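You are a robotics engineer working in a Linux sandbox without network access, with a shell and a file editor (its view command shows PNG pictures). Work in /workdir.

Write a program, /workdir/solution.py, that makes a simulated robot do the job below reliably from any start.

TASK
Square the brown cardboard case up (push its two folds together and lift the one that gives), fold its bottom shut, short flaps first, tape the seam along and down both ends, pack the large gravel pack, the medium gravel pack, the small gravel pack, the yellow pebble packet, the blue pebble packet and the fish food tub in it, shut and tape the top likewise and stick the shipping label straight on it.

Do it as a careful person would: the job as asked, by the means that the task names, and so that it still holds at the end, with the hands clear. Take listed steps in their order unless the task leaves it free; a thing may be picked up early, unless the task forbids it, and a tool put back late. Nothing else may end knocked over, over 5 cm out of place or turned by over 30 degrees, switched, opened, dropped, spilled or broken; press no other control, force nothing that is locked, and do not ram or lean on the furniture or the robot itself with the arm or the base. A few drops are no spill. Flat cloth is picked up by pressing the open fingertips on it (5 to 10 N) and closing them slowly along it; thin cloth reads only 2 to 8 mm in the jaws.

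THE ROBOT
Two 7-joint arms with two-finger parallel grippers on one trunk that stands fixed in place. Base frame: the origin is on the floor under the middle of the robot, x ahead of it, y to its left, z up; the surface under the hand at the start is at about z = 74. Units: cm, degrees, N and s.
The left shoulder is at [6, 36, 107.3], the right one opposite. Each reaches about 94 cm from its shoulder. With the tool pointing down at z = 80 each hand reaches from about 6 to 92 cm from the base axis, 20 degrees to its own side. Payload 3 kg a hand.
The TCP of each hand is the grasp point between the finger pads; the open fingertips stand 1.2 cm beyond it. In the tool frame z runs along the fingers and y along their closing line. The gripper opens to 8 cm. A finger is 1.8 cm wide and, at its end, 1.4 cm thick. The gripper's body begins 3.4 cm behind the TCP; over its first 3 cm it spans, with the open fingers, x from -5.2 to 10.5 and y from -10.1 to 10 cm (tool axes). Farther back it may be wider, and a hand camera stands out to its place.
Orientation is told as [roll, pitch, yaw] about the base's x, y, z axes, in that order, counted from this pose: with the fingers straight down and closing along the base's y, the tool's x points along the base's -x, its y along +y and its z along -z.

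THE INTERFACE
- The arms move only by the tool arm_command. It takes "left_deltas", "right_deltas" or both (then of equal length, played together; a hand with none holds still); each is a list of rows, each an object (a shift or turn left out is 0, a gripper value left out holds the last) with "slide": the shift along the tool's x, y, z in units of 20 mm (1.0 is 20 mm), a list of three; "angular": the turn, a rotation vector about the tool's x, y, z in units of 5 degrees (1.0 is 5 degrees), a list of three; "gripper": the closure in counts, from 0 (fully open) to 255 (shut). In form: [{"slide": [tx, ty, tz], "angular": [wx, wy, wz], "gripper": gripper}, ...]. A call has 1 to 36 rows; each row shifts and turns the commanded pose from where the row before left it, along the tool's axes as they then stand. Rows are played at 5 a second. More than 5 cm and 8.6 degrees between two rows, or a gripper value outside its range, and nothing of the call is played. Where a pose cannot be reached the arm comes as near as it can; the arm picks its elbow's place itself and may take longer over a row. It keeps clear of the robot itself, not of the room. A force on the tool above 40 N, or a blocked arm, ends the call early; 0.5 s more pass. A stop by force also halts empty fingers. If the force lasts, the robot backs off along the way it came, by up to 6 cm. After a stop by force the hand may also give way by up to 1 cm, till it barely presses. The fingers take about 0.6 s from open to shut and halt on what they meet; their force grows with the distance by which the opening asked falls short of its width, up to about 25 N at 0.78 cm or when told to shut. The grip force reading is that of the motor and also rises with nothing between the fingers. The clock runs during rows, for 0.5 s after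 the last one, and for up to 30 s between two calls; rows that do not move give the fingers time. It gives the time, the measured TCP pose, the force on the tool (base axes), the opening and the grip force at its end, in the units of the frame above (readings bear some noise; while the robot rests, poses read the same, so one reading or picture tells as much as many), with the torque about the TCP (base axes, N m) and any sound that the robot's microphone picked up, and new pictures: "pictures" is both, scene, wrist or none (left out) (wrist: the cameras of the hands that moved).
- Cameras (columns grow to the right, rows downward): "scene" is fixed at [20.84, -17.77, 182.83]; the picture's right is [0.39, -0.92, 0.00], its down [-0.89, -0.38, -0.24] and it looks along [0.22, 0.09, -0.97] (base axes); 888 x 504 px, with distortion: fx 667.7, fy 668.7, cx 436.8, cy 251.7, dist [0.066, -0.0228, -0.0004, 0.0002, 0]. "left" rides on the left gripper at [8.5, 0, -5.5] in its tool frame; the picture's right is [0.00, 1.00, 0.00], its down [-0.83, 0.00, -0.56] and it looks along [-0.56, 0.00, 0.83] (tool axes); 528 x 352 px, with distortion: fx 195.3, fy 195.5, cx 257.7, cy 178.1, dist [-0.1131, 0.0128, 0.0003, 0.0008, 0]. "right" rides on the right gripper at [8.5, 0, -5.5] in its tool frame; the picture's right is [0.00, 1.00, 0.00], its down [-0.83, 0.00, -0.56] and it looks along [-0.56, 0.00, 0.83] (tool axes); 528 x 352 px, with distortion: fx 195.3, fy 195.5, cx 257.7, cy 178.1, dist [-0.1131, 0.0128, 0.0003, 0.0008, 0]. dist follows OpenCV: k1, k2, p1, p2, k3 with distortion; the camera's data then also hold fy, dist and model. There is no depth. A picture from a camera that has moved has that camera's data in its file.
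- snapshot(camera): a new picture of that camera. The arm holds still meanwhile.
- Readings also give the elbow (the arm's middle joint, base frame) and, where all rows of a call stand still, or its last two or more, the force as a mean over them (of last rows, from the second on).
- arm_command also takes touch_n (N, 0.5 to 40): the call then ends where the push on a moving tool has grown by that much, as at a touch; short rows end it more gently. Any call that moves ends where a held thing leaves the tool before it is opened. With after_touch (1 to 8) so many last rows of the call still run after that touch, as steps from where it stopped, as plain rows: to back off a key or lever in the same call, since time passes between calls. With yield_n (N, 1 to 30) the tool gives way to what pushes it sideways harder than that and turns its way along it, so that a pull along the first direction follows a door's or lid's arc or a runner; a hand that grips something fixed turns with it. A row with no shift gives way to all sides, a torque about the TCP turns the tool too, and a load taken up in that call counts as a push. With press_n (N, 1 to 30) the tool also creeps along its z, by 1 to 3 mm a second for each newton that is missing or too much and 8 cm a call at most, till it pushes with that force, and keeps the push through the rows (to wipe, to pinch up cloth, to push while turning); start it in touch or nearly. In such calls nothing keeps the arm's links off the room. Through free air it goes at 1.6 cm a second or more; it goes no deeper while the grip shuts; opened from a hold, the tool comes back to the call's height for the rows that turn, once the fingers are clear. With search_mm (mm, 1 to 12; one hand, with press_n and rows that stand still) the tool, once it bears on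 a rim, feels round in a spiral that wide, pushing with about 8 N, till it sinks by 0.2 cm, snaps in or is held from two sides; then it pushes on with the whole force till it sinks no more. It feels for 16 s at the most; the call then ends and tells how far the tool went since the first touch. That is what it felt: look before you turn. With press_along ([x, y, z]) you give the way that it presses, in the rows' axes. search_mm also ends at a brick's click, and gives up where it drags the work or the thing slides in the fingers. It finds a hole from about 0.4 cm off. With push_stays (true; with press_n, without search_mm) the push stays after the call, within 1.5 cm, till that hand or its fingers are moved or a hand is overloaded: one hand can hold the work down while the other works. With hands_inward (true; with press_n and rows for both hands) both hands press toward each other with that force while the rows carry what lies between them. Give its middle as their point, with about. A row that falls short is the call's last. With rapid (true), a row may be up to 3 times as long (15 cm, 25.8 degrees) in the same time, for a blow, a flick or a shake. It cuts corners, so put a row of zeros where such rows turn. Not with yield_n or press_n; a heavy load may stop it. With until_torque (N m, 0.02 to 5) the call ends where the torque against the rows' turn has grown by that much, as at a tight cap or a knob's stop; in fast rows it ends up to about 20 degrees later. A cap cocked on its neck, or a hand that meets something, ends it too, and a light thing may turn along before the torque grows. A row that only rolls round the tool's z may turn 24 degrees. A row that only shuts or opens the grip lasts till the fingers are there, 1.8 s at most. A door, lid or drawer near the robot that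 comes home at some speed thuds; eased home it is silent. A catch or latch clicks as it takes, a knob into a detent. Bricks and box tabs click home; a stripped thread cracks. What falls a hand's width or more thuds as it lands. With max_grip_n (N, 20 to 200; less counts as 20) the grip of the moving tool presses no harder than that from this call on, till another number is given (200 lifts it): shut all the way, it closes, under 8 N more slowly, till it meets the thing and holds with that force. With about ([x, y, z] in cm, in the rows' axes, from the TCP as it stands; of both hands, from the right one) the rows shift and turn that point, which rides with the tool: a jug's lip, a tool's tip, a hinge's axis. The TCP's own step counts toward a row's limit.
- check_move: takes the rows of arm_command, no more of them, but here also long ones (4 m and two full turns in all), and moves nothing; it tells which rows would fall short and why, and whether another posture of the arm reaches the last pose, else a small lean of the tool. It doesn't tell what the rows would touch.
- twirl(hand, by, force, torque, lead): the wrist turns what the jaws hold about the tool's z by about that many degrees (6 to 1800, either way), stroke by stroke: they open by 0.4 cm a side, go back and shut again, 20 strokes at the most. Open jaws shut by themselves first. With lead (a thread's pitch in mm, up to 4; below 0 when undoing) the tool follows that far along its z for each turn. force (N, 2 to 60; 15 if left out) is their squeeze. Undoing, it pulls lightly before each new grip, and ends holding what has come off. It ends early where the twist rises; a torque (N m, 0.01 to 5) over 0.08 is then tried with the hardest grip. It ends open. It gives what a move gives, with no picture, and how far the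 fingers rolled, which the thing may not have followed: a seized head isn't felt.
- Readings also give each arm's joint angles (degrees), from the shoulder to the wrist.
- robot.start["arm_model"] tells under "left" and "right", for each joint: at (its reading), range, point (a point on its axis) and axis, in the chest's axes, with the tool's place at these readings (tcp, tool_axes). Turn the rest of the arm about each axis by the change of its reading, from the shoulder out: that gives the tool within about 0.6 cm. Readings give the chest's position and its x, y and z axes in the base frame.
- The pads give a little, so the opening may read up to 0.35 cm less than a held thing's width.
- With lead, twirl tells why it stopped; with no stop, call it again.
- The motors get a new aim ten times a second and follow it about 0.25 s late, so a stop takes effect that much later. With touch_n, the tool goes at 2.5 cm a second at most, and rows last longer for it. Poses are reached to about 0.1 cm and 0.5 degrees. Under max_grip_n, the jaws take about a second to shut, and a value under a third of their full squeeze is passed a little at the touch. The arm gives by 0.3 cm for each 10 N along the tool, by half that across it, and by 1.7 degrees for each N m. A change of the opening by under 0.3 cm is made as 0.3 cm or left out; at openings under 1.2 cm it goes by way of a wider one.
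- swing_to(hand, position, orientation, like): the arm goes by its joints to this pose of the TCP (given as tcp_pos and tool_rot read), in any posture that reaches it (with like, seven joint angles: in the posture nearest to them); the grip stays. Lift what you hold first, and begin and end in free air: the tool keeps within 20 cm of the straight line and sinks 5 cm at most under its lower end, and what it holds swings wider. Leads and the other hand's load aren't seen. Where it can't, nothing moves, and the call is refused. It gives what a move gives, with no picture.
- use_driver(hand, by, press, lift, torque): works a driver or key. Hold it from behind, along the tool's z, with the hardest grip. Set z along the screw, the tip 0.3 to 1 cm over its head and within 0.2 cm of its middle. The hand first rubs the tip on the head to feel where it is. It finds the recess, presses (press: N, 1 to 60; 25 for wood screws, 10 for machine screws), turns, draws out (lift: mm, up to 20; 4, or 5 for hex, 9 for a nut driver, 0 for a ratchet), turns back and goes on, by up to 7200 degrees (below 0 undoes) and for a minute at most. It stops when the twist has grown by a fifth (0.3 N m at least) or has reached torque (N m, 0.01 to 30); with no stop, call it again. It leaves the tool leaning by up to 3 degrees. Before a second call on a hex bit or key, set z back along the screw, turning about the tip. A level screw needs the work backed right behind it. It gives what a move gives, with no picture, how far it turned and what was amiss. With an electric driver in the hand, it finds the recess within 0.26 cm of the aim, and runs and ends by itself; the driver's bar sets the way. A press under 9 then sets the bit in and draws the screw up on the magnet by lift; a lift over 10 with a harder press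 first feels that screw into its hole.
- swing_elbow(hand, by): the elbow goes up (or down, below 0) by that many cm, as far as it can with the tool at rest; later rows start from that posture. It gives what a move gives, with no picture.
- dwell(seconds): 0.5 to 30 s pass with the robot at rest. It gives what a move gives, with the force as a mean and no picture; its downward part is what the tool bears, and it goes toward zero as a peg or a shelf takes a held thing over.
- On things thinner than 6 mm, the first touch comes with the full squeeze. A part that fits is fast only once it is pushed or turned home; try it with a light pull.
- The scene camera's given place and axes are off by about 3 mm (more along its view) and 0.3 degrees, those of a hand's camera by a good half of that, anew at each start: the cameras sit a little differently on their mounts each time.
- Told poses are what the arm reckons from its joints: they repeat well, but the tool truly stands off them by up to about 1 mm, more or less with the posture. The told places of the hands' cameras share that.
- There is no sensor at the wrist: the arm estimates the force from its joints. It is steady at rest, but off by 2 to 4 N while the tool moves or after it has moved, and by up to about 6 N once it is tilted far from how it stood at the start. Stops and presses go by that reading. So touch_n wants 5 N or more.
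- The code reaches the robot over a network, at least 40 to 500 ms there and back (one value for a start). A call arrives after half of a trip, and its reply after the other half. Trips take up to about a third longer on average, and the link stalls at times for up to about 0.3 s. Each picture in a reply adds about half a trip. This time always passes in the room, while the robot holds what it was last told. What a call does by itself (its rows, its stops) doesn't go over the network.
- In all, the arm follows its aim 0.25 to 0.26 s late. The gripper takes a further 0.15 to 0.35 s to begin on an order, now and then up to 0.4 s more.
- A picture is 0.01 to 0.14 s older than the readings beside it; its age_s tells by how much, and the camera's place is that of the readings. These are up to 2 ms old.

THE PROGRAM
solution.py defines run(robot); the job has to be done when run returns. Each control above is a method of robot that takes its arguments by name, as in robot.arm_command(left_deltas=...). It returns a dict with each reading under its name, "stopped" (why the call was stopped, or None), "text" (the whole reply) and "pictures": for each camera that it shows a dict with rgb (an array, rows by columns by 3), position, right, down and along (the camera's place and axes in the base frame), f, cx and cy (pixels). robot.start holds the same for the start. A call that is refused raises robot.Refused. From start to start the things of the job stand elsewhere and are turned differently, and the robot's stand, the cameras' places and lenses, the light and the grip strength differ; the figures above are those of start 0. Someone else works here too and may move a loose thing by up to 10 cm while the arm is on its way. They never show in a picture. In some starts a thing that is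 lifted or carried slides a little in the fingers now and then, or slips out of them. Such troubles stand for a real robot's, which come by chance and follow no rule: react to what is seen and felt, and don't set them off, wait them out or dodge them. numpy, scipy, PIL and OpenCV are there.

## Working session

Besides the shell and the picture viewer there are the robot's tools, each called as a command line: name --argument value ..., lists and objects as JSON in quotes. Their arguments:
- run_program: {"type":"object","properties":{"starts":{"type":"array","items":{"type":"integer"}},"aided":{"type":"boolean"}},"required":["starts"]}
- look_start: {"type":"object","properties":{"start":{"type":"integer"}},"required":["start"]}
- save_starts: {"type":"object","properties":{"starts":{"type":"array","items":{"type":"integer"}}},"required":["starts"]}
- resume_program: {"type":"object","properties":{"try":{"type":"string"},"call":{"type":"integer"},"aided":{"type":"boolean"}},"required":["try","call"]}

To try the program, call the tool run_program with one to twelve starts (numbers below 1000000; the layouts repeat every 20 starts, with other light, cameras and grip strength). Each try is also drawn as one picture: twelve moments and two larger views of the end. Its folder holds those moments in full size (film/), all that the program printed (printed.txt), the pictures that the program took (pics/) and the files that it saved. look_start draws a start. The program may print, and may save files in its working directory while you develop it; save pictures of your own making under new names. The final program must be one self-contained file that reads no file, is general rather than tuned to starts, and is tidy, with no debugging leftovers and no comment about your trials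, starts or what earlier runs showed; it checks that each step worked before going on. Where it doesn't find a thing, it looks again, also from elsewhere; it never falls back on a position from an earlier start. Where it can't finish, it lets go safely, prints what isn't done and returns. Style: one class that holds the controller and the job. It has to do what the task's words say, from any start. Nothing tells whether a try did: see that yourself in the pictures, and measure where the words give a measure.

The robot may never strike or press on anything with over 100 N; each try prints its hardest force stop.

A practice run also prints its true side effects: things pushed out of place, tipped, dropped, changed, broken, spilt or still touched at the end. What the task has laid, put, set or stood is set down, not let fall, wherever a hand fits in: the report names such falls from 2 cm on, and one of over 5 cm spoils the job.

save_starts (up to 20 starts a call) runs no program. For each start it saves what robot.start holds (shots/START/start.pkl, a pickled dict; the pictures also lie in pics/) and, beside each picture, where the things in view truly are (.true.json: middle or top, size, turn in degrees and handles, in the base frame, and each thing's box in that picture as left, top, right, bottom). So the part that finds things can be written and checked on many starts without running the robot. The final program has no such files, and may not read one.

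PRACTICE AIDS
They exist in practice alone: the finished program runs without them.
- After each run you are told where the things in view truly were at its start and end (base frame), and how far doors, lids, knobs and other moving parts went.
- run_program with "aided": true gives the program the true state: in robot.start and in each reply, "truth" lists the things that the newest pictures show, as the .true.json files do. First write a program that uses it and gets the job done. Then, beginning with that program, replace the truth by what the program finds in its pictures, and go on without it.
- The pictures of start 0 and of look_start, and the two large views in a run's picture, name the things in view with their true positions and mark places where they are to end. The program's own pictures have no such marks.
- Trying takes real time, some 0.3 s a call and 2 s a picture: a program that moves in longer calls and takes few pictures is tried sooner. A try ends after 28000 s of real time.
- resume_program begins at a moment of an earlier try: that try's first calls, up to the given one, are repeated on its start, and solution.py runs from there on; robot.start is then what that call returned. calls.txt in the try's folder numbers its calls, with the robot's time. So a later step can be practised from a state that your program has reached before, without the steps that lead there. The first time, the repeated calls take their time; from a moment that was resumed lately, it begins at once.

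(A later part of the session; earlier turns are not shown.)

```bash
cd /workdir; wc -l src/*.py; cat mk.sh; cat src/a_head.py src/b_ctrl.py
```

```text
   99 src/a_head.py
  304 src/ab_see.py
  160 src/b_ctrl.py
  130 src/c_look.py
  107 src/d_square.py
  159 src/dev.py
  112 src/f_flaps.py
  213 src/g_tape.py
  121 src/h_pack.py
   82 src/i_label.py
   91 src/j_job.py
   32 src/x1.py
   20 src/x10.py
   10 src/x11.py
    5 src/x12.py
   24 src/x13.py
   22 src/x14.py
    3 src/x15.py
    8 src/x16.py
   14 src/x17.py
   10 src/x18.py
   16 src/x2.py
   14 src/x3.py
    3 src/x4.py
   27 src/x5.py
   10 src/x6.py
   12 src/x7.py
    4 src/x8.py
   11 src/x9.py
    2 src/xall.py
 1825 total
#!/bin/bash
# mk.sh x1.py : dev build
cd /workdir/src; cat a_head.py ab_see.py [b-k]_*.py dev.py "$@" > /workdir/solution.py; python3 -c "import ast;ast.parse(open('/workdir/solution.py').read())"
"""Make up a cardboard case, pack it, tape it and label it with a two-armed robot.

Units are cm, degrees, N and s. A pose is a pair (position, rotation matrix of the tool).
A site is (x, y, yaw): a frame that lies on the table top.
"""
import contextlib
import functools
import itertools
import math

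import cv2
import numpy as np
from scipy.optimize import minimize
from scipy.spatial.transform import Rotation

TABLE = 74.0
DOWN = np.diag([-1.0, 1.0, -1.0])   # the tool with its fingers straight down
SIDES = (('left', 1), ('right', -1))
OPEN, SHUT = 0, 255
TIP = 1.2                           # the fingertips' distance beyond the TCP
HALF_LENGTH, HALF_WIDTH, HEIGHT = 12.3, 8.3, 10.3   # the made-up case, outside
TRAY_FLOOR = 0.4
LABEL = (9.6, 6.4)
FEEDER_TOP = 7.5


class Trouble(Exception):
    """A step of the job did not work."""


class Short(Trouble):
    """An arm could not reach its aim."""


def vec(*a):
    return np.array(a, float)


def unit(v):
    return np.asarray(v, float) / np.linalg.norm(v)


def sin(a):
    return math.sin(math.radians(a))


def cos(a):
    return math.cos(math.radians(a))


def tan(a):
    return math.tan(math.radians(a))


def rx(a):
    return np.array([[1, 0, 0], [0, cos(a), -sin(a)], [0, sin(a), cos(a)]])


def ry(a):
    return np.array([[cos(a), 0, sin(a)], [0, 1, 0], [-sin(a), 0, cos(a)]])


def rz(a):
    return np.array([[cos(a), -sin(a), 0], [sin(a), cos(a), 0], [0, 0, 1]])


def ramp(t, a, b):
    return min(1.0, max(0.0, (t - a) / (b - a)))


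def wrap(a, period=360):
    return (a + period / 2) % period - period / 2


def angle_between(a, b):
    return math.degrees(Rotation.from_matrix(a.T @ b).magnitude())


def world(site, p):
    """A point given in a site's frame, in the base frame."""
    return vec(site[0], site[1], TABLE) + rz(site[2]) @ np.asarray(p, float)


def local(site, p):
    return rz(-site[2]) @ (np.asarray(p, float) - vec(site[0], site[1], TABLE))


def tool_at(site, p, rot, point=(0, 0, 0)):
    """The pose that puts a point of the tool at p, with p and rot given in a site's frame."""
    return world(site, np.asarray(p, float) - rot @ np.asarray(point, float)), rz(site[2]) @ rot


def closure(opening):
    return round(255 * (1 - min(opening, 8.0) / 8))


def moved(pose, *shift):
    return pose[0] + vec(*shift), pose[1]


class Packer:
    HOME = {'left': (vec(34, 20, 116), DOWN), 'right': (vec(34, -48, 116), DOWN)}
    ALOFT = 116
    EASY = [0, -15, 0, 135, 0, 60, 0]   # a posture far from all joint limits

    def __init__(self, robot):
        self.robot = robot
        self.reply = robot.start
        self.aim = {}
        self.adopt('left', 'right')
        self.table = {}                     # the table's tone in each hand's camera
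        self.edge = None                    # the x of the table's near edge
        self.site = self.gun = self.label = None    # where the case, the tape gun and the label were last seen
        self.bench = self.gun_place = None          # where the case is worked on, and where the gun belongs
        self.case = {'turns': 1, 'bottom': (0, 0), 'top': (0, 0)}
        self.shear = 0.0                    # how far the case's walls are out of square
        self.sag = 0.0                      # how far the held tape gun's nose is out of line
        self.unloaded = vec(0, 0, 0)        # the force reading with the tape gun in free air
        self.rips = 0                       # how often tape was heard coming off its roll
        self.held = None                    # which of the goods is in the left hand
        self.goods = {}                     # the sites of the goods that are still to be packed

    # ---- controller ----

    def pose(self, hand):
        turn = Rotation.from_euler('xyz', self.reply[hand + '_tool_rot'], degrees=True).as_matrix()
        return vec(*self.reply[hand + '_tcp_pos']), turn @ DOWN

    def force(self, hand):
        return vec(*self.reply[hand + '_contact_force'])

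    def width(self, hand):
        return self.reply[hand + '_width']

    def squeeze(self):
        """How hard the hands push toward each other."""
        return np.linalg.norm(self.force('left')[:2] - self.force('right')[:2]) / 2

    def adopt(self, *hands):
        """Take the measured pose as the commanded one, as the robot does after a stop."""
        for hand in hands:
            self.aim[hand] = self.pose(hand)

    def rows(self, ways, step, turn, grips):
        """Cut the hands' ways into equal numbers of rows."""
        rows = {hand: [] for hand in ways}
        for poses in zip(*ways.values()):
            legs = dict(zip(ways, poses))
            n = max(max(1, math.ceil(np.linalg.norm(p - self.aim[hand][0]) / step),
                        math.ceil(angle_between(self.aim[hand][1], rot) / turn))
                    for hand, (p, rot) in legs.items())
            for hand, (p, rot) in legs.items():
                p0, now = self.aim[hand]
                spin = Rotation.from_matrix(now.T @ rot).as_rotvec() / n
                for _ in range(n):
                    row = {'slide': (now.T @ (p - p0) / n / 2).tolist(),
                           'angular': (np.degrees(spin) / 5).tolist()}
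                    if grips.get(hand) is not None:
                        row['gripper'] = int(grips[hand])
                    rows[hand].append(row)
                    now = now @ Rotation.from_rotvec(spin).as_matrix()
                self.aim[hand] = (np.array(p, float), now)
        return rows

    def move(self, ways, step=4.0, turn=8.0, grips=None, persist=False, **options):
        """Lead the hands through lists of poses. Tells whether a touch ended the move.
        With persist, the move is taken up once more after a jolt that leaves no lasting force."""
        rows = self.rows(ways, step, turn, grips or {})
        count = len(next(iter(rows.values())))
        for i in range(0, count, 36):
            self.reply = self.robot.arm_command(
                **{hand + '_deltas': r[i:i + 36] for hand, r in rows.items()}, **options)
            self.rips += sum(line.count('rip') for line in self.reply['text'].split('\n') if line.startswith('heard'))
            why = self.reply['stopped']
            if why:
                if 'touch_n' in options and 'as was asked' in why:
                    self.adopt(*ways)
                    return True
                self.adopt('left', 'right')
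                if persist and all(np.linalg.norm(self.force(hand)) < 20 for hand in ways):
                    gaps = [[np.linalg.norm(p - self.aim[hand][0]) for p, _ in way] for hand, way in ways.items()]
                    rest = {hand: way[np.argmin(np.sum(gaps, axis=0)):] for hand, way in ways.items()}
                    return self.move(rest, step, turn, grips, **options)
                raise Trouble(why.split(';')[0])
        for hand in ways:
            (p, rot), (p1, rot1) = self.pose(hand), self.aim[hand]
            if 'press_n' in options or 'yield_n' in options:
                self.adopt(hand)
            elif np.linalg.norm(p - p1) > 1 + 0.05 * np.linalg.norm(self.force(hand)) or angle_between(rot, rot1) > 6:
                self.adopt(hand)
                raise Short('the %s hand fell short of its aim' % hand)
        return False

    def go(self, hand, *poses, grip=None, **options):
        return self.move({hand: list(poses)}, grips={hand: grip}, **options)

    def both(self, *pairs, grip=None, **options):
        """Lead both hands through pairs of poses (left, right)."""
        return self.move({'left': [p[0] for p in pairs], 'right': [p[1] for p in pairs]},
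                         grips={'left': grip, 'right': grip}, **options)

    def shift(self, hand, *by, **options):
        return self.go(hand, moved(self.aim[hand], *by), **options)

    def rise(self, hand, z, step=2.0):
        """Lift a hand straight up to a height, or as far toward it as the arm reaches."""
        if self.aim[hand][0][2] < z - 1:
            with contextlib.suppress(Short):
                self.shift(hand, 0, 0, z - self.aim[hand][0][2], step=step)

    def grip(self, hand, closure, **options):
        self.reply = self.robot.arm_command(**{hand + '_deltas': [{'gripper': int(closure)}] * 3}, **options)
        return self.width(hand)

    def swing(self, hand, pose, like=None):
        """Take up a posture high above the work, then come down to the pose.
        Where the arm finds no way there, it swings to a place farther to its own side."""
        self.rise(hand, self.ALOFT, 4)
        angles = Rotation.from_matrix(pose[1] @ DOWN.T).as_euler('xyz', degrees=True).tolist()
        side = dict(SIDES)[hand]
        shoulder = vec(6, 36 * side)
        x, y = shoulder + (pose[0][:2] - shoulder) * min(1.0, 62 / np.linalg.norm(pose[0][:2] - shoulder))
        for aside in (0, 4, 10, 18):
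            with contextlib.suppress(self.robot.Refused):
                self.reply = self.robot.swing_to(hand=hand, position=[x, y + aside * side, max(pose[0][2], self.ALOFT)],
                                                 orientation=angles, like=[float(q) for q in like or self.EASY])
                self.adopt(hand)
                if self.reply['stopped']:
                    raise Trouble(self.reply['stopped'].split(';')[0])
                break
        self.go(hand, pose)

    def home(self, *hands):
        for hand in hands or self.HOME:
            self.swing(hand, self.HOME[hand])

    def wait(self, seconds):
        self.reply = self.robot.dwell(seconds=seconds)

    def back_out(self, *hands):
        """Open the hands and lift them clear."""
        for hand in hands:
            self.grip(hand, OPEN)
            with contextlib.suppress(Trouble):
                self.shift(hand, 0, 0, max(2.0, min(14.0, self.ALOFT - self.aim[hand][0][2])), step=2)
            self.adopt(hand)

    @staticmethod
    def retry(step, tries, recover):
        """Do a step; where it fails, recover and do it again."""
        for attempt in range(tries):
            try:
                if attempt:
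                    recover()
                return step()
            except Trouble as trouble:
                if attempt == tries - 1:
                    raise
                print('Trying again, as %s.' % trouble)
```

```bash
cd /workdir; cat src/h_pack.py src/i_label.py
```

```text
    # ---- packing ----

    @staticmethod
    def grasp_site(name, site):
        size = GOODS[name][0]
        return site[0], site[1], wrap(site[2] - 70, 180) + 70 if size[0] > size[1] else 15

    def on_goods(self, name, above=0.0, roll=0.0):
        """The grasp of one of the goods: by its sides, near its top and clear of the tray's rim.
        Higher up the hand leans outward, which keeps the wrist away from the shoulder."""
        size, _, pitch = GOODS[name][:3]
        pitch = 5 if roll else pitch
        z = max(TRAY_FLOOR + size[2] - 0.5 - abs(roll) / 40, 2.7 + 0.9 * sin(pitch))
        pitch -= (pitch + 8) * ramp(above, 6.5, 14)
        return tool_at(self.grasp_site(name, self.goods[name]), (0, 0, z + above), rx(roll) @ ry(-pitch) @ rz(180) @ DOWN)

    def find_goods(self, name):
        """Bring the open hand over one of the goods, looking again from there and, if it is gone, all round.
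        Returns the last view, or None if the thing is nowhere on the table."""
        case = placed(self.site, case_shape(**self.case))
        rest = list(GOODS)[list(GOODS).index(name):]
        lookouts = [(self.edge + 16, y) for y in (18, 0, -16)]
        for _ in range(8):
            before = self.goods.get(name)
            if before is not None:
                self.go('left', self.on_goods(name, 22), self.on_goods(name, 14), grip=OPEN, step=3)
            elif lookouts:
                self.rise('left', TABLE + 34)
                self.go('left', (vec(*lookouts.pop(0), TABLE + 34), ry(-15) @ rz(180) @ DOWN), grip=OPEN)
            else:
                break
            view, = self.look('left')
            site = self.spot_goods(view, rest, case).get(name)
            if site is None:
                self.goods.pop(name, None)
                continue
            self.goods[name] = site
            if before is not None and np.linalg.norm(site[:2] - before[:2]) < 2.5:
                return view
        return None

    def lies_in_case(self, name):
        """Whether the case holds more of a thing's colour than the goods packed before it account for."""
        self.rise('left', TABLE + 25)
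        self.go('left', tool_at(self.site, (-8, 0, 24), ry(-10) @ rz(180) @ DOWN), grip=OPEN)
        view, = self.look('left')
        size, colour = GOODS[name][:2]
        grid = np.meshgrid(np.arange(-7.5, 7.6, 0.25), np.arange(-11.5, 11.6, 0.25), 3.0)
        area = np.sum(sample(view, colour(view['tone']), placed(self.site, [np.concatenate(grid, axis=2)])[0]) > 0) / 16
        before = [other for other, tint, *_ in list(GOODS.values())[:list(GOODS).index(name)] if tint is colour]
        return area > 0.8 * sum(other[0] * other[1] for other in before) + 0.3 * size[0] * size[1]

    def pick(self, name, view):
        """Where the washing tub stands under an end of the hand's body, that end is tilted up."""
        site, (size, colour) = self.goods[name], GOODS[name][:2]
        ends = placed(self.grasp_site(name, site), [block((-3, -1, 1, 3), (10 * s, 11.5 * s), (1,))[None] for s in (1, -1)])
        roll = 13 * np.sign(np.subtract(*[np.sum(sample(view, pink(view['tone']), end) > 0) for end in ends]))
        if self.go('left', self.on_goods(name, 4.5, roll), grip=closure(size[1] + 1.8), step=1, turn=4, touch_n=12):
            raise Trouble('the hand came down on something')
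        view, = self.look('left')
        found, quality = settle(view, np.float32(np.where(view['seen'], colour(view['tone']), np.nan)), size, site, (4, 4))
        self.same_place(name, site, found, quality > 0.12)
        if self.go('left', self.on_goods(name, 0, roll), step=0.5, touch_n=10):
            raise Trouble('the fingers came down on something')
        if not size[2] - 0.6 < self.grip('left', SHUT) < size[1] + 0.4:
            raise Trouble('the %s is not in the fingers' % name)
        self.held = name
        self.go('left', self.on_goods(name, 2, roll), step=1)
        self.go('left', self.on_goods(name, 6.5), step=2)

    def place(self, name):
        """Carry the held thing low to the case, over its flap, and set it down inside.
        To reach the ends of the case the hand tilts its fingers outward."""
        size, _, pitch, roll, spot = GOODS[name]
        x, y, z = local(self.site, self.aim['left'][0])
        level = ry(-pitch) @ rz(180) @ DOWN

        def inside(z):
            return tool_at(self.site, (spot[0], spot[1], z), rx(roll) @ level)

        beside = [tool_at(self.site, (x, 33, z + 1), level)] if y > 33 else []
        over = tool_at(self.site, (x / 2, 24, 20.5), level) if y > 28 else (world(self.site, (x, y, 22)), self.aim['left'][1])
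        self.go('left', *beside, over, tool_at(self.site, (spot[0], 12, 20.5), level), inside(19), step=3)
        self.go('left', inside(spot[2] + 4), step=2.5)
        self.go('left', inside(spot[2]), step=0.4, touch_n=12)
        self.held = None
        self.grip('left', closure(size[1] + 0.9))
        p, rot = self.aim['left']
        self.go('left', (p - 2.5 * rot[:, 2], rot), step=0.8)
        self.go('left', inside(25), step=3)

    def let_go_left(self):
        """Open the left hand. If it holds one of the goods, set that back first."""
        if self.held and 2 < self.width('left') < GOODS[self.held][0][1] + 0.4:
            self.rise('left', TABLE + 25)
            self.go('left', self.on_goods(self.held, 20), self.on_goods(self.held, 4), step=3)
            self.go('left', self.on_goods(self.held), step=0.4, touch_n=12)
        self.held = None
        self.back_out('left')

    def face_tray(self):
        self.swing('left', (vec(self.edge + 18, self.site[1] + 38, 105), rz(180) @ DOWN), [-10, 10, 0, 120, 0, 60, -150])

    def pack(self, name):
        def once():
            view = self.find_goods(name)
            if view:
                self.pick(name, view)
                self.place(name)
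            elif self.lies_in_case(name):
                print('The %s has slipped into the case.' % name)
            else:
                raise Trouble('the %s was not found' % name)

        def recover():
            self.let_go_left()
            self.face_tray()

        self.retry(once, 6, recover)
        self.goods.pop(name, None)

    # ---- labelling ----

    @staticmethod
    def at_label(label, along, up):
        """The slanted hand, placed from the free end of the label on its feeder."""
        return tool_at(label, (along - LABEL[0] / 2, 0, FEEDER_TOP + up), ry(-45) @ rz(-90) @ DOWN)

    def take_label(self, label):
        """Pinch the end of the label that overhangs its feeder, and peel the label off."""
        def pinch(along, up):
            return self.at_label(label, along, up)

        self.go('right', pinch(-3, 1.9), grip=closure(4))
        self.confirm('label', ('right',), dark, feeder_at, label, 0.1)
        if self.go('right', pinch(1.5, 1.9), step=0.5, touch_n=12):
            raise Trouble('the fingers met the label feeder')
        self.grip('right', SHUT)
        self.go('right', pinch(1.9, 3), pinch(2.5, 5), pinch(2.5, 9), step=0.3)
        self.go('right', pinch(-4, 14), step=1.5)

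    def label_place(self):
        """Where the label belongs: on the near half of the top, along the seam."""
        return vec(*world(self.site, (-4.15, 0, 0))[:2], self.site[2])

    def see_label(self, views, right_end):
        """The site of the label on the case's top, of which the part left of right_end is searched."""
        top = placed(self.site, [block((-8, 8), (right_end, 12), (HEIGHT,))])
        evidence = [(view, weights * outline(view, top)) for view, weights in weigh(views, white)]
        found, quality = fit(evidence, lambda p: placed(p + vec(0, 0, 90), label_shape(HEIGHT)),
                             self.label_place(), (1, 1, 4), (3, 3, 4))
        if quality < 0.25:
            raise Trouble('the label is not seen on the case')
        return found

    @staticmethod
    def laying(site, y, z, slope, finger=None):
        """The right hand at a slope over the label's site, placed by its TCP or by a fingertip."""
        point = (0, 0, 0) if finger is None else (0, finger, TIP)
        return tool_at(site, (0, y, HEIGHT + z), rx(90 - slope) @ DOWN, point)

    def lay_label(self):
        """Lay the held label's free end on the case, where it does not stick yet, and correct the hand
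        until the label lies straight. Returns the site that the hand then goes by."""
        goal = site = self.label_place()
        for attempt in range(3):
            lay = functools.partial(self.laying, site)
            self.go('right', lay(-1.5, 14, 45), lay(-1.5, 9, 45), step=2.5)
            self.go('right', lay(-1.5, 7, 45), lay(-2.1, 6, 48), lay(-2.7, 4.5, 53), lay(-3.1, 3.5, 60), step=0.5, turn=3)
            found = self.see_label(self.look('left'), -0.5)
            if attempt == 2 or np.all(abs(found - goal) < (0.7, 1.5, 3)):
                return site
            self.go('right', lay(-3.1, 10, 60), step=1)
            site = vec(*world(goal, local(found, (*site[:2], TABLE)))[:2], site[2] + goal[2] - found[2])

    def press_label(self, site):
        """Pin the label down with one finger while the other one, which sticks to it, draws away. Then press it on all over."""
        lay = functools.partial(self.laying, site)

        def dab(y, z):
            return tool_at(self.label_place(), (0, y, HEIGHT + z + TIP), rz(90) @ DOWN)

        self.go('right', lay(-3.1, 2, 60), step=0.1, touch_n=6)
        z = self.aim['right'][0][2] - TABLE - HEIGHT
        for opening in (1.5, 3, 4.4):
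            self.go('right', lay(-3.1, z + opening / 6, 60), grip=closure(opening))
        self.go('right', lay(-4.5, 1, 75, -2.2), lay(-4.5, 0.8, 90, -2.2), step=0.5, turn=4)
        self.go('right', lay(-4.5, -0.3, 90, -2.2), step=0.2)
        self.grip('right', closure(7.4))
        self.go('right', lay(-4.5, 0.6, 90, -2.2), lay(-4.5, 5, 90, -2.2), step=0.7)
        self.go('right', dab(4, 5), grip=closure(2.5), step=2)
        for y in (4, 2, 0, -2, -4):
            self.go('right', dab(y, 1), step=1)
            self.go('right', dab(y, -0.3), step=0.25)
            self.go('right', dab(y, 1), step=0.5)
        self.go('right', dab(-4, 14))

    def check_label(self):
        skew = abs(self.see_label(self.find_case(), -12)[2] - self.site[2])
        print('Label: it lies %.0f degrees off the line of the seam.' % skew)
        if skew > 8:
            raise Trouble('the label is not straight')
```

```bash
cd /workdir; cat src/j_job.py src/dev.py src/xall.py src/x18.py; cat kin.py
```

```text
    # ---- the job ----

    def tray_edge(self):
        """How far to the right the tray may reach."""
        return min(placed(site, goods_shape(GOODS[name][0]))[0][:, 1].min() for name, site in self.goods.items()) - 2.2

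    def bench_place(self):
        """Where both hands reach all of the case, clear of the tray and the label feeder."""
        x = np.clip(self.edge + 19, 46, 52.8)
        return x, min(-21, self.tray_edge() - 25, self.label[1] + 24 if self.label[0] < x + 22 else 0), 0

    def do_square(self):
        def once():
            self.find_flat()
            gap = self.tray_edge() - max(world(self.site, (x, 0, 0))[1] for x in (-6, 6))
            if gap < 2.5:
                self.drag_flat(self.site, 3.5 - gap)
                self.find_flat()
            goal = np.clip(self.edge + 19.5, 43, 55), min(self.site[1] - 10, -14), 0
            self.square_up(self.site, goal)
            self.site = goal[0], goal[1] - 12, 0

        self.survey()
        self.bench = self.bench_place()
        self.retry(once, 4, lambda: self.back_out('left', 'right'))
        self.find_case(turns=1)

    def turn_to(self, turns):
        while self.case['turns'] != turns:
            now = self.case['turns']
            spot, slant, tilt = {1: ((0, 4), 55, 30 + 15 * ramp(self.site[0], 43, 50)),
                                 2: ((-4, 1), 55, 45), 3: ((-3.5, 5.2), 48, 45)}[now]
            self.roll(self.site, MIDDLE[now], self.bench, MIDDLE[(now + 1) % 4], spot, slant, tilt)
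            self.site = self.bench
            self.find_case(turns=(now + 1) % 4)

    def do_bottom(self):
        top = MIDDLE[2] + 5.15
        self.turn_to(2)
        self.fold_short_flaps(self.site, top)
        self.fold_long_flaps(self.site, top)
        self.shift('left', -3, 25, 6)
        self.find_case(bottom=(90, 53))
        self.seal(top, lambda: self.hold_seam(top), {'bottom': (90, 90)})

    def do_pack(self):
        self.turn_to(0)
        self.flare_flaps(self.site, HEIGHT)
        self.shift('left', -3, 25, 6)
        self.find_case(top=(-57, -57))
        self.swing('right', moved(self.HOME['right'], -4, -14, 0))
        self.face_tray()
        for name in GOODS:
            self.pack(name)
        self.find_case()

    def do_top(self):
        self.seal(HEIGHT, lambda: self.shut_top(self.site, HEIGHT), {'top': (90, 90)})

    def do_label(self):
        def take():
            self.find_label()
            self.swing('right', self.at_label(self.label, -4, 15), [-34, 26, 35, 123, 40, -13, 38])
            self.take_label(self.label)
            return self.lay_label()

        self.hover('left', self.site[0], self.site[1] + 24, 27)
        site = self.retry(take, 3, lambda: self.back_out('right'))
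        self.home('left')
        self.press_label(site)
        self.check_label()

    def stand_clear(self):
        """Put down what the hands hold and take them away."""
        for step in (self.let_go_right, self.let_go_left, lambda: self.home('left'), lambda: self.home('right')):
            with contextlib.suppress(Trouble):
                step()

    def work(self):
        steps = [('squaring the case', self.do_square), ('shutting and taping the bottom', self.do_bottom),
                 ('packing the goods', self.do_pack), ('shutting and taping the top', self.do_top),
                 ('sticking on the label', self.do_label)]
        try:
            while steps:
                steps[0][1]()
                steps.pop(0)
            print('The case is packed, taped and labelled.')
        except Trouble as trouble:
            print('Stopped, as %s. Not done: %s.' % (trouble, ', '.join(name for name, _ in steps)))
        self.stand_clear()

import sys, pickle, os, builtins
_log = open('log.txt', 'w')
def print(*a): builtins.print(*a, file=_log, flush=True)
np.set_printoptions(precision=2, suppress=True, linewidth=200)
def short(n):
    for a, b in (('brown cardboard case ', ''), ('brown cardboard ', ''), (' flap', ''), ('bottom', 'B'), ('top', 'T'), (' wall', 'W'), ('front', 'f'), ('back', 'b'), ('left', 'l'), ('right', 'r'), (' gravel pack', ''), (' pebble packet', ''), ('fish food ', ''), ('blue tape ', ''), ('shipping ', ''), ('order ', ''), (' ', '')): n = n.replace(a, b)
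    return n
def f1(v): return '(' + ' '.join('%.1f' % x for x in v) + ')'
def f0(v): return '(' + ' '.join('%.0f' % (x + 0.0) for x in v).replace('-0', '0') + ')'
class Dev(Packer):
    verbose = False
    fmt = '%s=%.0f'
    show = ()
    def T(self, o=None): return {short(t['name']): t for t in (o or self.reply).get('truth') or []}
    def state(self, T):
        s = ' '.join(self.fmt % (k, t['now']) for k, t in sorted(T.items()) if 'now' in t and abs(t['now']) > 0.6 and not (k == 'bW' and ('lW' in T or 'rW' in T)) and not (k == 'rW' and 'lW' in T))
        if 'gun' in T and 1.5 < self.width('right') < 3:
            p, R = self.pose('right'); s += ' gun' + f1(ry(-21) @ DOWN @ R.T @ (vec(*T['gun']['centre']) - p)) + 't%s' % T['gun'].get('tilt')
        for k in self.show:
            if k in T: s += ' %s%s y%.0f t%s' % (k, f1(T[k].get('centre') or T[k]['top']), T[k].get('yaw', 0), T[k].get('tilt'))
        return s
    def where(self):
        f = sys._getframe(2)
        while f.f_code.co_name in ('go', 'both', 'shift', 'move', 'grip', 'swing', 'wait'): f = f.f_back
        return '%s:%d' % (f.f_code.co_name[:9], f.f_lineno)
    def note(self, hands, extra=''):
        if not self.verbose or self.where() == getattr(self, 'quiet', None): return
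        o = self.reply
        heard = [l for l in o['text'].split('\n') if l.startswith('heard')]
        print(self.where(), *['%s%s F%s' % (h[0].upper(), f1(o[h + '_tcp_pos']), f0(o[h + '_contact_force'])) + (' w%.2f' % o[h + '_width'] if 0.05 < o[h + '_width'] < 7.9 else '') for h in hands], self.state(self.T()), extra, *heard)
    def move(self, ways, *a, **k):
        try: r = super().move(ways, *a, **k)
        except Trouble as e:
            v, self.verbose = self.verbose, True
            self.note(('left', 'right'), 'c%d TROUBLE ' % self.robot.n + str(e)[:150]); self.verbose = v
            print('    q', f0(self.reply['left_joint angles']), f0(self.reply['right_joint angles']), [l[:200] for l in self.reply['text'].split('\n') if l.startswith(('note', 'short', 'the'))])
            raise
        self.note(ways, 'touch' if r else ''); return r
    def grip(self, hand, *a, **k):
        r = super().grip(hand, *a, **k); self.note((hand,)); return r
    nlook = 0
    KEEP = ('table', 'edge', 'site', 'gun', 'label', 'bench', 'gun_place', 'case', 'goods', 'sag', 'shear')
    def save(self): pickle.dump({k: getattr(self, k) for k in self.KEEP}, open('s%04d.pkl' % self.robot.n, 'wb'))
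    def restore(self, run, call):
        import glob
        f = max(f for f in glob.glob('/workdir/runs/%s/s[0-9]*.pkl' % run) if int(f[-8:-4]) <= call)
        self.__dict__.update(pickle.load(open(f, 'rb'))); self.robot.n = call
        for h in ('left', 'right'): self.adopt(h)
    def find_case(self, **k):
        r = super().find_case(**k); self.save(); return r
    def find_gun(self):
        r = super().find_gun(); self.save(); return r
    def pack(self, name):
        self.save(); super().pack(name); self.save()
    def picture(self, hand):
        self.shot = self.robot.snapshot(camera=hand); return self.shot['pictures'][hand]
    def look(self, *hands):
        views = []; self.seenT = {}
        for hand in hands:
            v = super().look(hand)[0]; views.append(v); self.seenT.update(self.T(self.shot)); self.nlook += 1
            f = sys._getframe(1); f = f.f_back.f_back if f.f_code.co_name == 'find' else f.f_back if f.f_code.co_name == 'confirm' else f
            pickle.dump(dict(pic=self.shot['pictures'][hand], pose=self.pose(hand), width=self.width(hand), table=self.table[hand], truth=self.T(self.shot), hand=hand, site=self.site, case=dict(self.case), gun=self.gun, label=self.label, edge=self.edge), open('v%02d_%s_%s.pkl' % (self.nlook, f.f_code.co_name, hand), 'wb'))
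        return views
    def true_site(self, what):
        T = self.seenT
        try:
            if what == 'flat case': return self.true_flat(T)
            if what == 'tape gun': return (*T['gun']['centre'][:2], T['gun']['yaw'])
            if what == 'label': return (*T['label']['centre'][:2], T['label']['yaw'] + 90)
            if what == 'case':
                l, r = vec(*T['lW']['centre']), vec(*T['rW']['centre']); d = l - r
                return (*((l + r) / 2)[:2], math.degrees(math.atan2(-d[0], d[1])))
            t = T[short(what)]; return (*t['centre'][:2], t['yaw'])
        except KeyError: return (np.nan,) * 3
    def err(self, what, site):
        e = vec(*site) - self.true_site(what); e[2] = wrap(e[2], 180); return f1(e)
    def find(self, what, hands, colour, shapes, guess, stand, least=0.45, band=4):
        site, name, views = super().find(what, hands, colour, shapes, guess, stand, least, band)
        print('c%d %s%s %s err%s q%.2f' % (self.robot.n, what, f1(site), name or '', self.err(what, site[:3]), match(weigh(views, colour), shapes[name](site), band)), self.state(self.seenT) if what == 'case' else '')
        return site, name, views
    def same_place(self, what, site, found, seen):
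        q = sys._getframe(1).f_locals['quality']; d = np.linalg.norm(found[:2] - site[:2])
        self.conf = getattr(self, 'conf', '') + ' %s %.1f/%.2f' % (short(what)[:4], d, q)
        if not seen or d > 1.0: print('c%d confirm' % self.robot.n, what, f1(found - site), 'q%.2f' % q, 'err', self.err(what, site))
        Packer.same_place(what, site, found, seen)
    def survey(self):
        super().survey(); self.bench = self.bench_place(); self.save(); l = self.true_site('label')
        print('survey edge %.1f (%.1f)' % (self.edge, l[0] - 37.7), 'flat', self.err('flat case', self.site), 'gun', self.err('tape gun', self.gun), 'label', self.err('label', self.label), *[self.err(n, s) for n, s in self.goods.items()], 'bench', f1(self.bench_place()))
    def find_goods(self, name):
        v = super().find_goods(name); self.said = v and '%s err%s' % (short(name), self.err(name, self.goods[name])); return v
    def on_goods(self, name, above=0.0, roll=0.0):
        if roll and above == 0: print('lean', name, roll)
        return super().on_goods(name, above, roll)
    def place(self, name):
        super().place(name); t = self.T().get(short(name))
        print('c%d' % self.robot.n, self.said, t and 'in%s t%s' % (f1(local(self.site, t['centre'])), t['tilt']))
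    def see_label(self, views, e):
        f = super().see_label(views, e); t = self.seenT.get('label'); q = match([(v, w * outline(v, placed(self.site, [block((-8, 8), (e, 12), (HEIGHT,))]))) for v, w in weigh(views, white)], placed(f + vec(0, 0, 90), label_shape(HEIGHT)), 4)
        print('c%d label seen' % self.robot.n, f1(f - self.label_place()), 'q%.2f' % q, 'true', t and (f1(vec(*t['centre'][:2], t['yaw']) - self.label_place()), t['tilt'])); return f
    def check_gun(self):
        try: super().check_gun()
        except Trouble: print('   slid', self.state(self.seenT)); raise
    def truth(self, name=None, cams=('scene', 'left', 'right')):
        T = {}; ims = []
        for c in cams:
            o = self.robot.snapshot(camera=c); p = o['pictures'][c]; T.update(self.T(o))
            ims.append(cv2.resize(p['rgb'], (620, 352), interpolation=cv2.INTER_AREA) if c == 'scene' else p['rgb'])
            if name: pickle.dump((p, o.get('truth')), open(name + '_' + c + '.pkl', 'wb'))
        if name: cv2.imwrite(name + '.png', np.hstack(ims)[:, :, ::-1])
        print('  truth', name, 't=%.0f' % self.reply['clock'], self.state(T))
        return T
    def true_flat(self, T):
        t = T['inside']; yaw = wrap(t['yaw'] + 90); c = vec(*t['top'][:2], 0) + rz(yaw) @ vec(4.5, 12, 0)
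        return c[0], c[1], yaw
class Count:
    def __init__(self, robot): self.r, self.n, self.start, self.Refused = robot, 0, robot.start, robot.Refused
    def __getattr__(self, name):
        def call(**k):
            self.n += 1; return getattr(self.r, name)(**k)
        return call
def run(robot):
    b = Dev(Count(robot))
    try:
        try: main(b)
        finally: print('confirm', getattr(b, 'conf', ''))
    except Trouble as e:
        import traceback; print('ABORT', e, [f.name + ':%d' % f.lineno for f in traceback.extract_tb(e.__traceback__)[2:-2]]); b.truth('abort')
    except Exception:
        import traceback; print(traceback.format_exc()[-900:])
def camframe(target, eye, up=(0, 0, 1)):
    al = unit(vec(*target) - vec(*eye)); right = unit(np.cross(al, up)); down = np.cross(al, right)
    Ct = np.column_stack([[0, 1, 0], [-0.83, 0, -0.56], [-0.56, 0, 0.83]]); u, _, vt = np.linalg.svd(Ct)
    R = np.column_stack([right, down, al]) @ (u @ vt).T
    return vec(*eye) - R @ vec(8.5, 0, -5.5), R
def mk(site, top):
    def roller(y, z, slope):
        gun = np.column_stack([(0, cos(slope), -sin(slope)), (0, sin(slope), cos(slope)), (1, 0, 0)])
        return tool_at(site, vec(0, y, top + z + 0.25) + gun @ vec(-18.9, 3.35, 0), gun @ ry(-21) @ DOWN)
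    return roller
def wallpic(b, hand, site, top, name, side=1):
    p = b.robot.snapshot(camera=hand)['pictures'][hand]
    A, B = np.meshgrid(np.arange(-9, 9, .05), np.arange(2, -11, -.05))
    X = np.stack([A, np.full_like(A, side * 12.3), B + top], -1) @ rz(site[2]).T + vec(site[0], site[1], TABLE)
    C = np.column_stack([p['right'], p['down'], p['along']]); Y = (X.reshape(-1, 3) - p['position']) @ C
    uv = cv2.projectPoints(Y, np.zeros(3), np.zeros(3), np.array([[p['f'], 0, p['cx']], [0, p['fy'], p['cy']], [0, 0, 1.]]), np.array(p['dist']))[0].reshape(A.shape + (2,)).astype(np.float32)
    im = cv2.remap(p['rgb'], uv[..., 0], uv[..., 1], cv2.INTER_CUBIC)[:, :, ::-1].copy()
    for k in range(0, 11): cv2.line(im, (0, 40 + 20 * k), (12, 40 + 20 * k), (0, 255, 0), 1)
    cv2.imwrite(name + '.png', im)
def walls(b, site, top, name):
    for hand, s in SIDES:
        b.swing(hand, tool_at(site, (0, s * 20, top + 5), rz(-90 * s) @ DOWN)); b.grip(hand, OPEN)
        wallpic(b, hand, site, top, name + hand, s)
def inside(b, *cams):
    T = b.truth(None, cams or ('scene', 'right', 'left'))
    if 'lW' in T and 'rW' in T:
        l, r = vec(*T['lW']['centre']), vec(*T['rW']['centre']); d = l - r
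        return (*((l + r) / 2)[:2], math.degrees(math.atan2(-d[0], d[1])))
    t = T['inside']; return (*t['top'][:2], wrap(t['yaw'] + 90))
def main(b):
    b.do_square(); b.do_bottom(); b.do_pack(); b.truth('packed'); b.do_top(); b.do_label(); b.stand_clear(); b.truth('end')
def main(b):
    b.restore('104_start3', 260); b.verbose = True; b.show = ('medium',)
    n = 'medium gravel pack'; v = b.find_goods(n); print(b.reply['left_joint angles'])
    go = b.go
    def slow(hand, *poses, **k):
        if b.held:
            for r in b.rows({hand: list(poses)}, k['step'], 8, {})[hand]:
                b.reply = b.robot.arm_command(left_deltas=[r]); b.note(('left',), '%s g%.1f %s' % (b.reply['stopped'], b.reply['left_grip_force'], f0(b.reply['left_joint angles'])))
        else: return go(hand, *poses, **k)
    b.go = slow; b.pick(n, v)
import numpy as np, pickle, math
from scipy.spatial.transform import Rotation as Rot
_d=pickle.load(open('/workdir/shots/0/start.pkl','rb'))
class Arm:
    def __init__(s,h):
        m=_d['arm_model'][h]; s.at=np.array(m['at']); s.lim=np.array(m['range']); s.P=np.array(m['point'])+[0,0,107.29]
        s.A=np.array(m['axis']); s.A/=np.linalg.norm(s.A,axis=1)[:,None]; s.t=np.array(m['tcp'])+[0,0,107.29]; s.T=np.array(m['tool_axes']).T
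        s.Kx=[np.array([[0,-a[2],a[1]],[a[2],0,-a[0]],[-a[1],a[0],0]]) for a in s.A]
    def fk(s,q):
        R=np.eye(3); t=np.zeros(3); P=np.zeros((7,3)); A=np.zeros((7,3)); d=np.radians(q-s.at)
        for i in range(7):
            P[i]=R@s.P[i]+t; A[i]=R@s.A[i]; K=s.Kx[i]
            Ri=np.eye(3)+math.sin(d[i])*K+(1-math.cos(d[i]))*K@K
            t=t+R@(s.P[i]-Ri@s.P[i]); R=R@Ri
        return R@s.t+t,R@s.T,P,A
    def ik(s,p,R,q,it=60,center=0.0):
        q=np.array(q,float); mid=s.lim.mean(1); half=(s.lim[:,1]-s.lim[:,0])/2
        for k in range(it):
            p0,R0,P,A=s.fk(q); e=np.r_[(p-p0)/30,Rot.from_matrix(R@R0.T).as_rotvec()]
            n=np.linalg.norm(e)
            if n<2e-3 and (k>3 or not center): return q,True
            J=np.vstack([np.cross(A,p0-P).T/30,A.T]); Ji=J.T@np.linalg.inv(J@J.T+1e-3*np.eye(6))
            dq=Ji@(e*min(1,0.4/n))
            if center and k<it-15:
                u=(q-mid)/half; dq+=(np.eye(7)-Ji@J)@(-center*u**7)
            q=np.clip(q+np.degrees(dq),s.lim[:,0],s.lim[:,1])
        return q,n<5e-3
    def margin(s,q): return min((q-s.lim[:,0]).min(),(s.lim[:,1]-q).min())
    def sols(s,p,R,n=30,seed=0):
        r=np.random.default_rng(seed); out=[]
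        for _ in range(n):
            q,ok=s.ik(p,R,r.uniform(s.lim[:,0]*.8+s.lim[:,1]*.2,s.lim[:,0]*.2+s.lim[:,1]*.8),center=0.2)
            if ok: out.append(q)
        return out
    def track(s,poses,q,center=0.3):
        Q=[]
        for p,R in poses:
            q1,ok=s.ik(p,R,q,it=40,center=center)
            if not ok or (Q and np.abs(q1-q).max()>35): return Q,False
            q=q1; Q.append(q)
        return Q,True
ARM={h:Arm(h) for h in ('left','right')}
```

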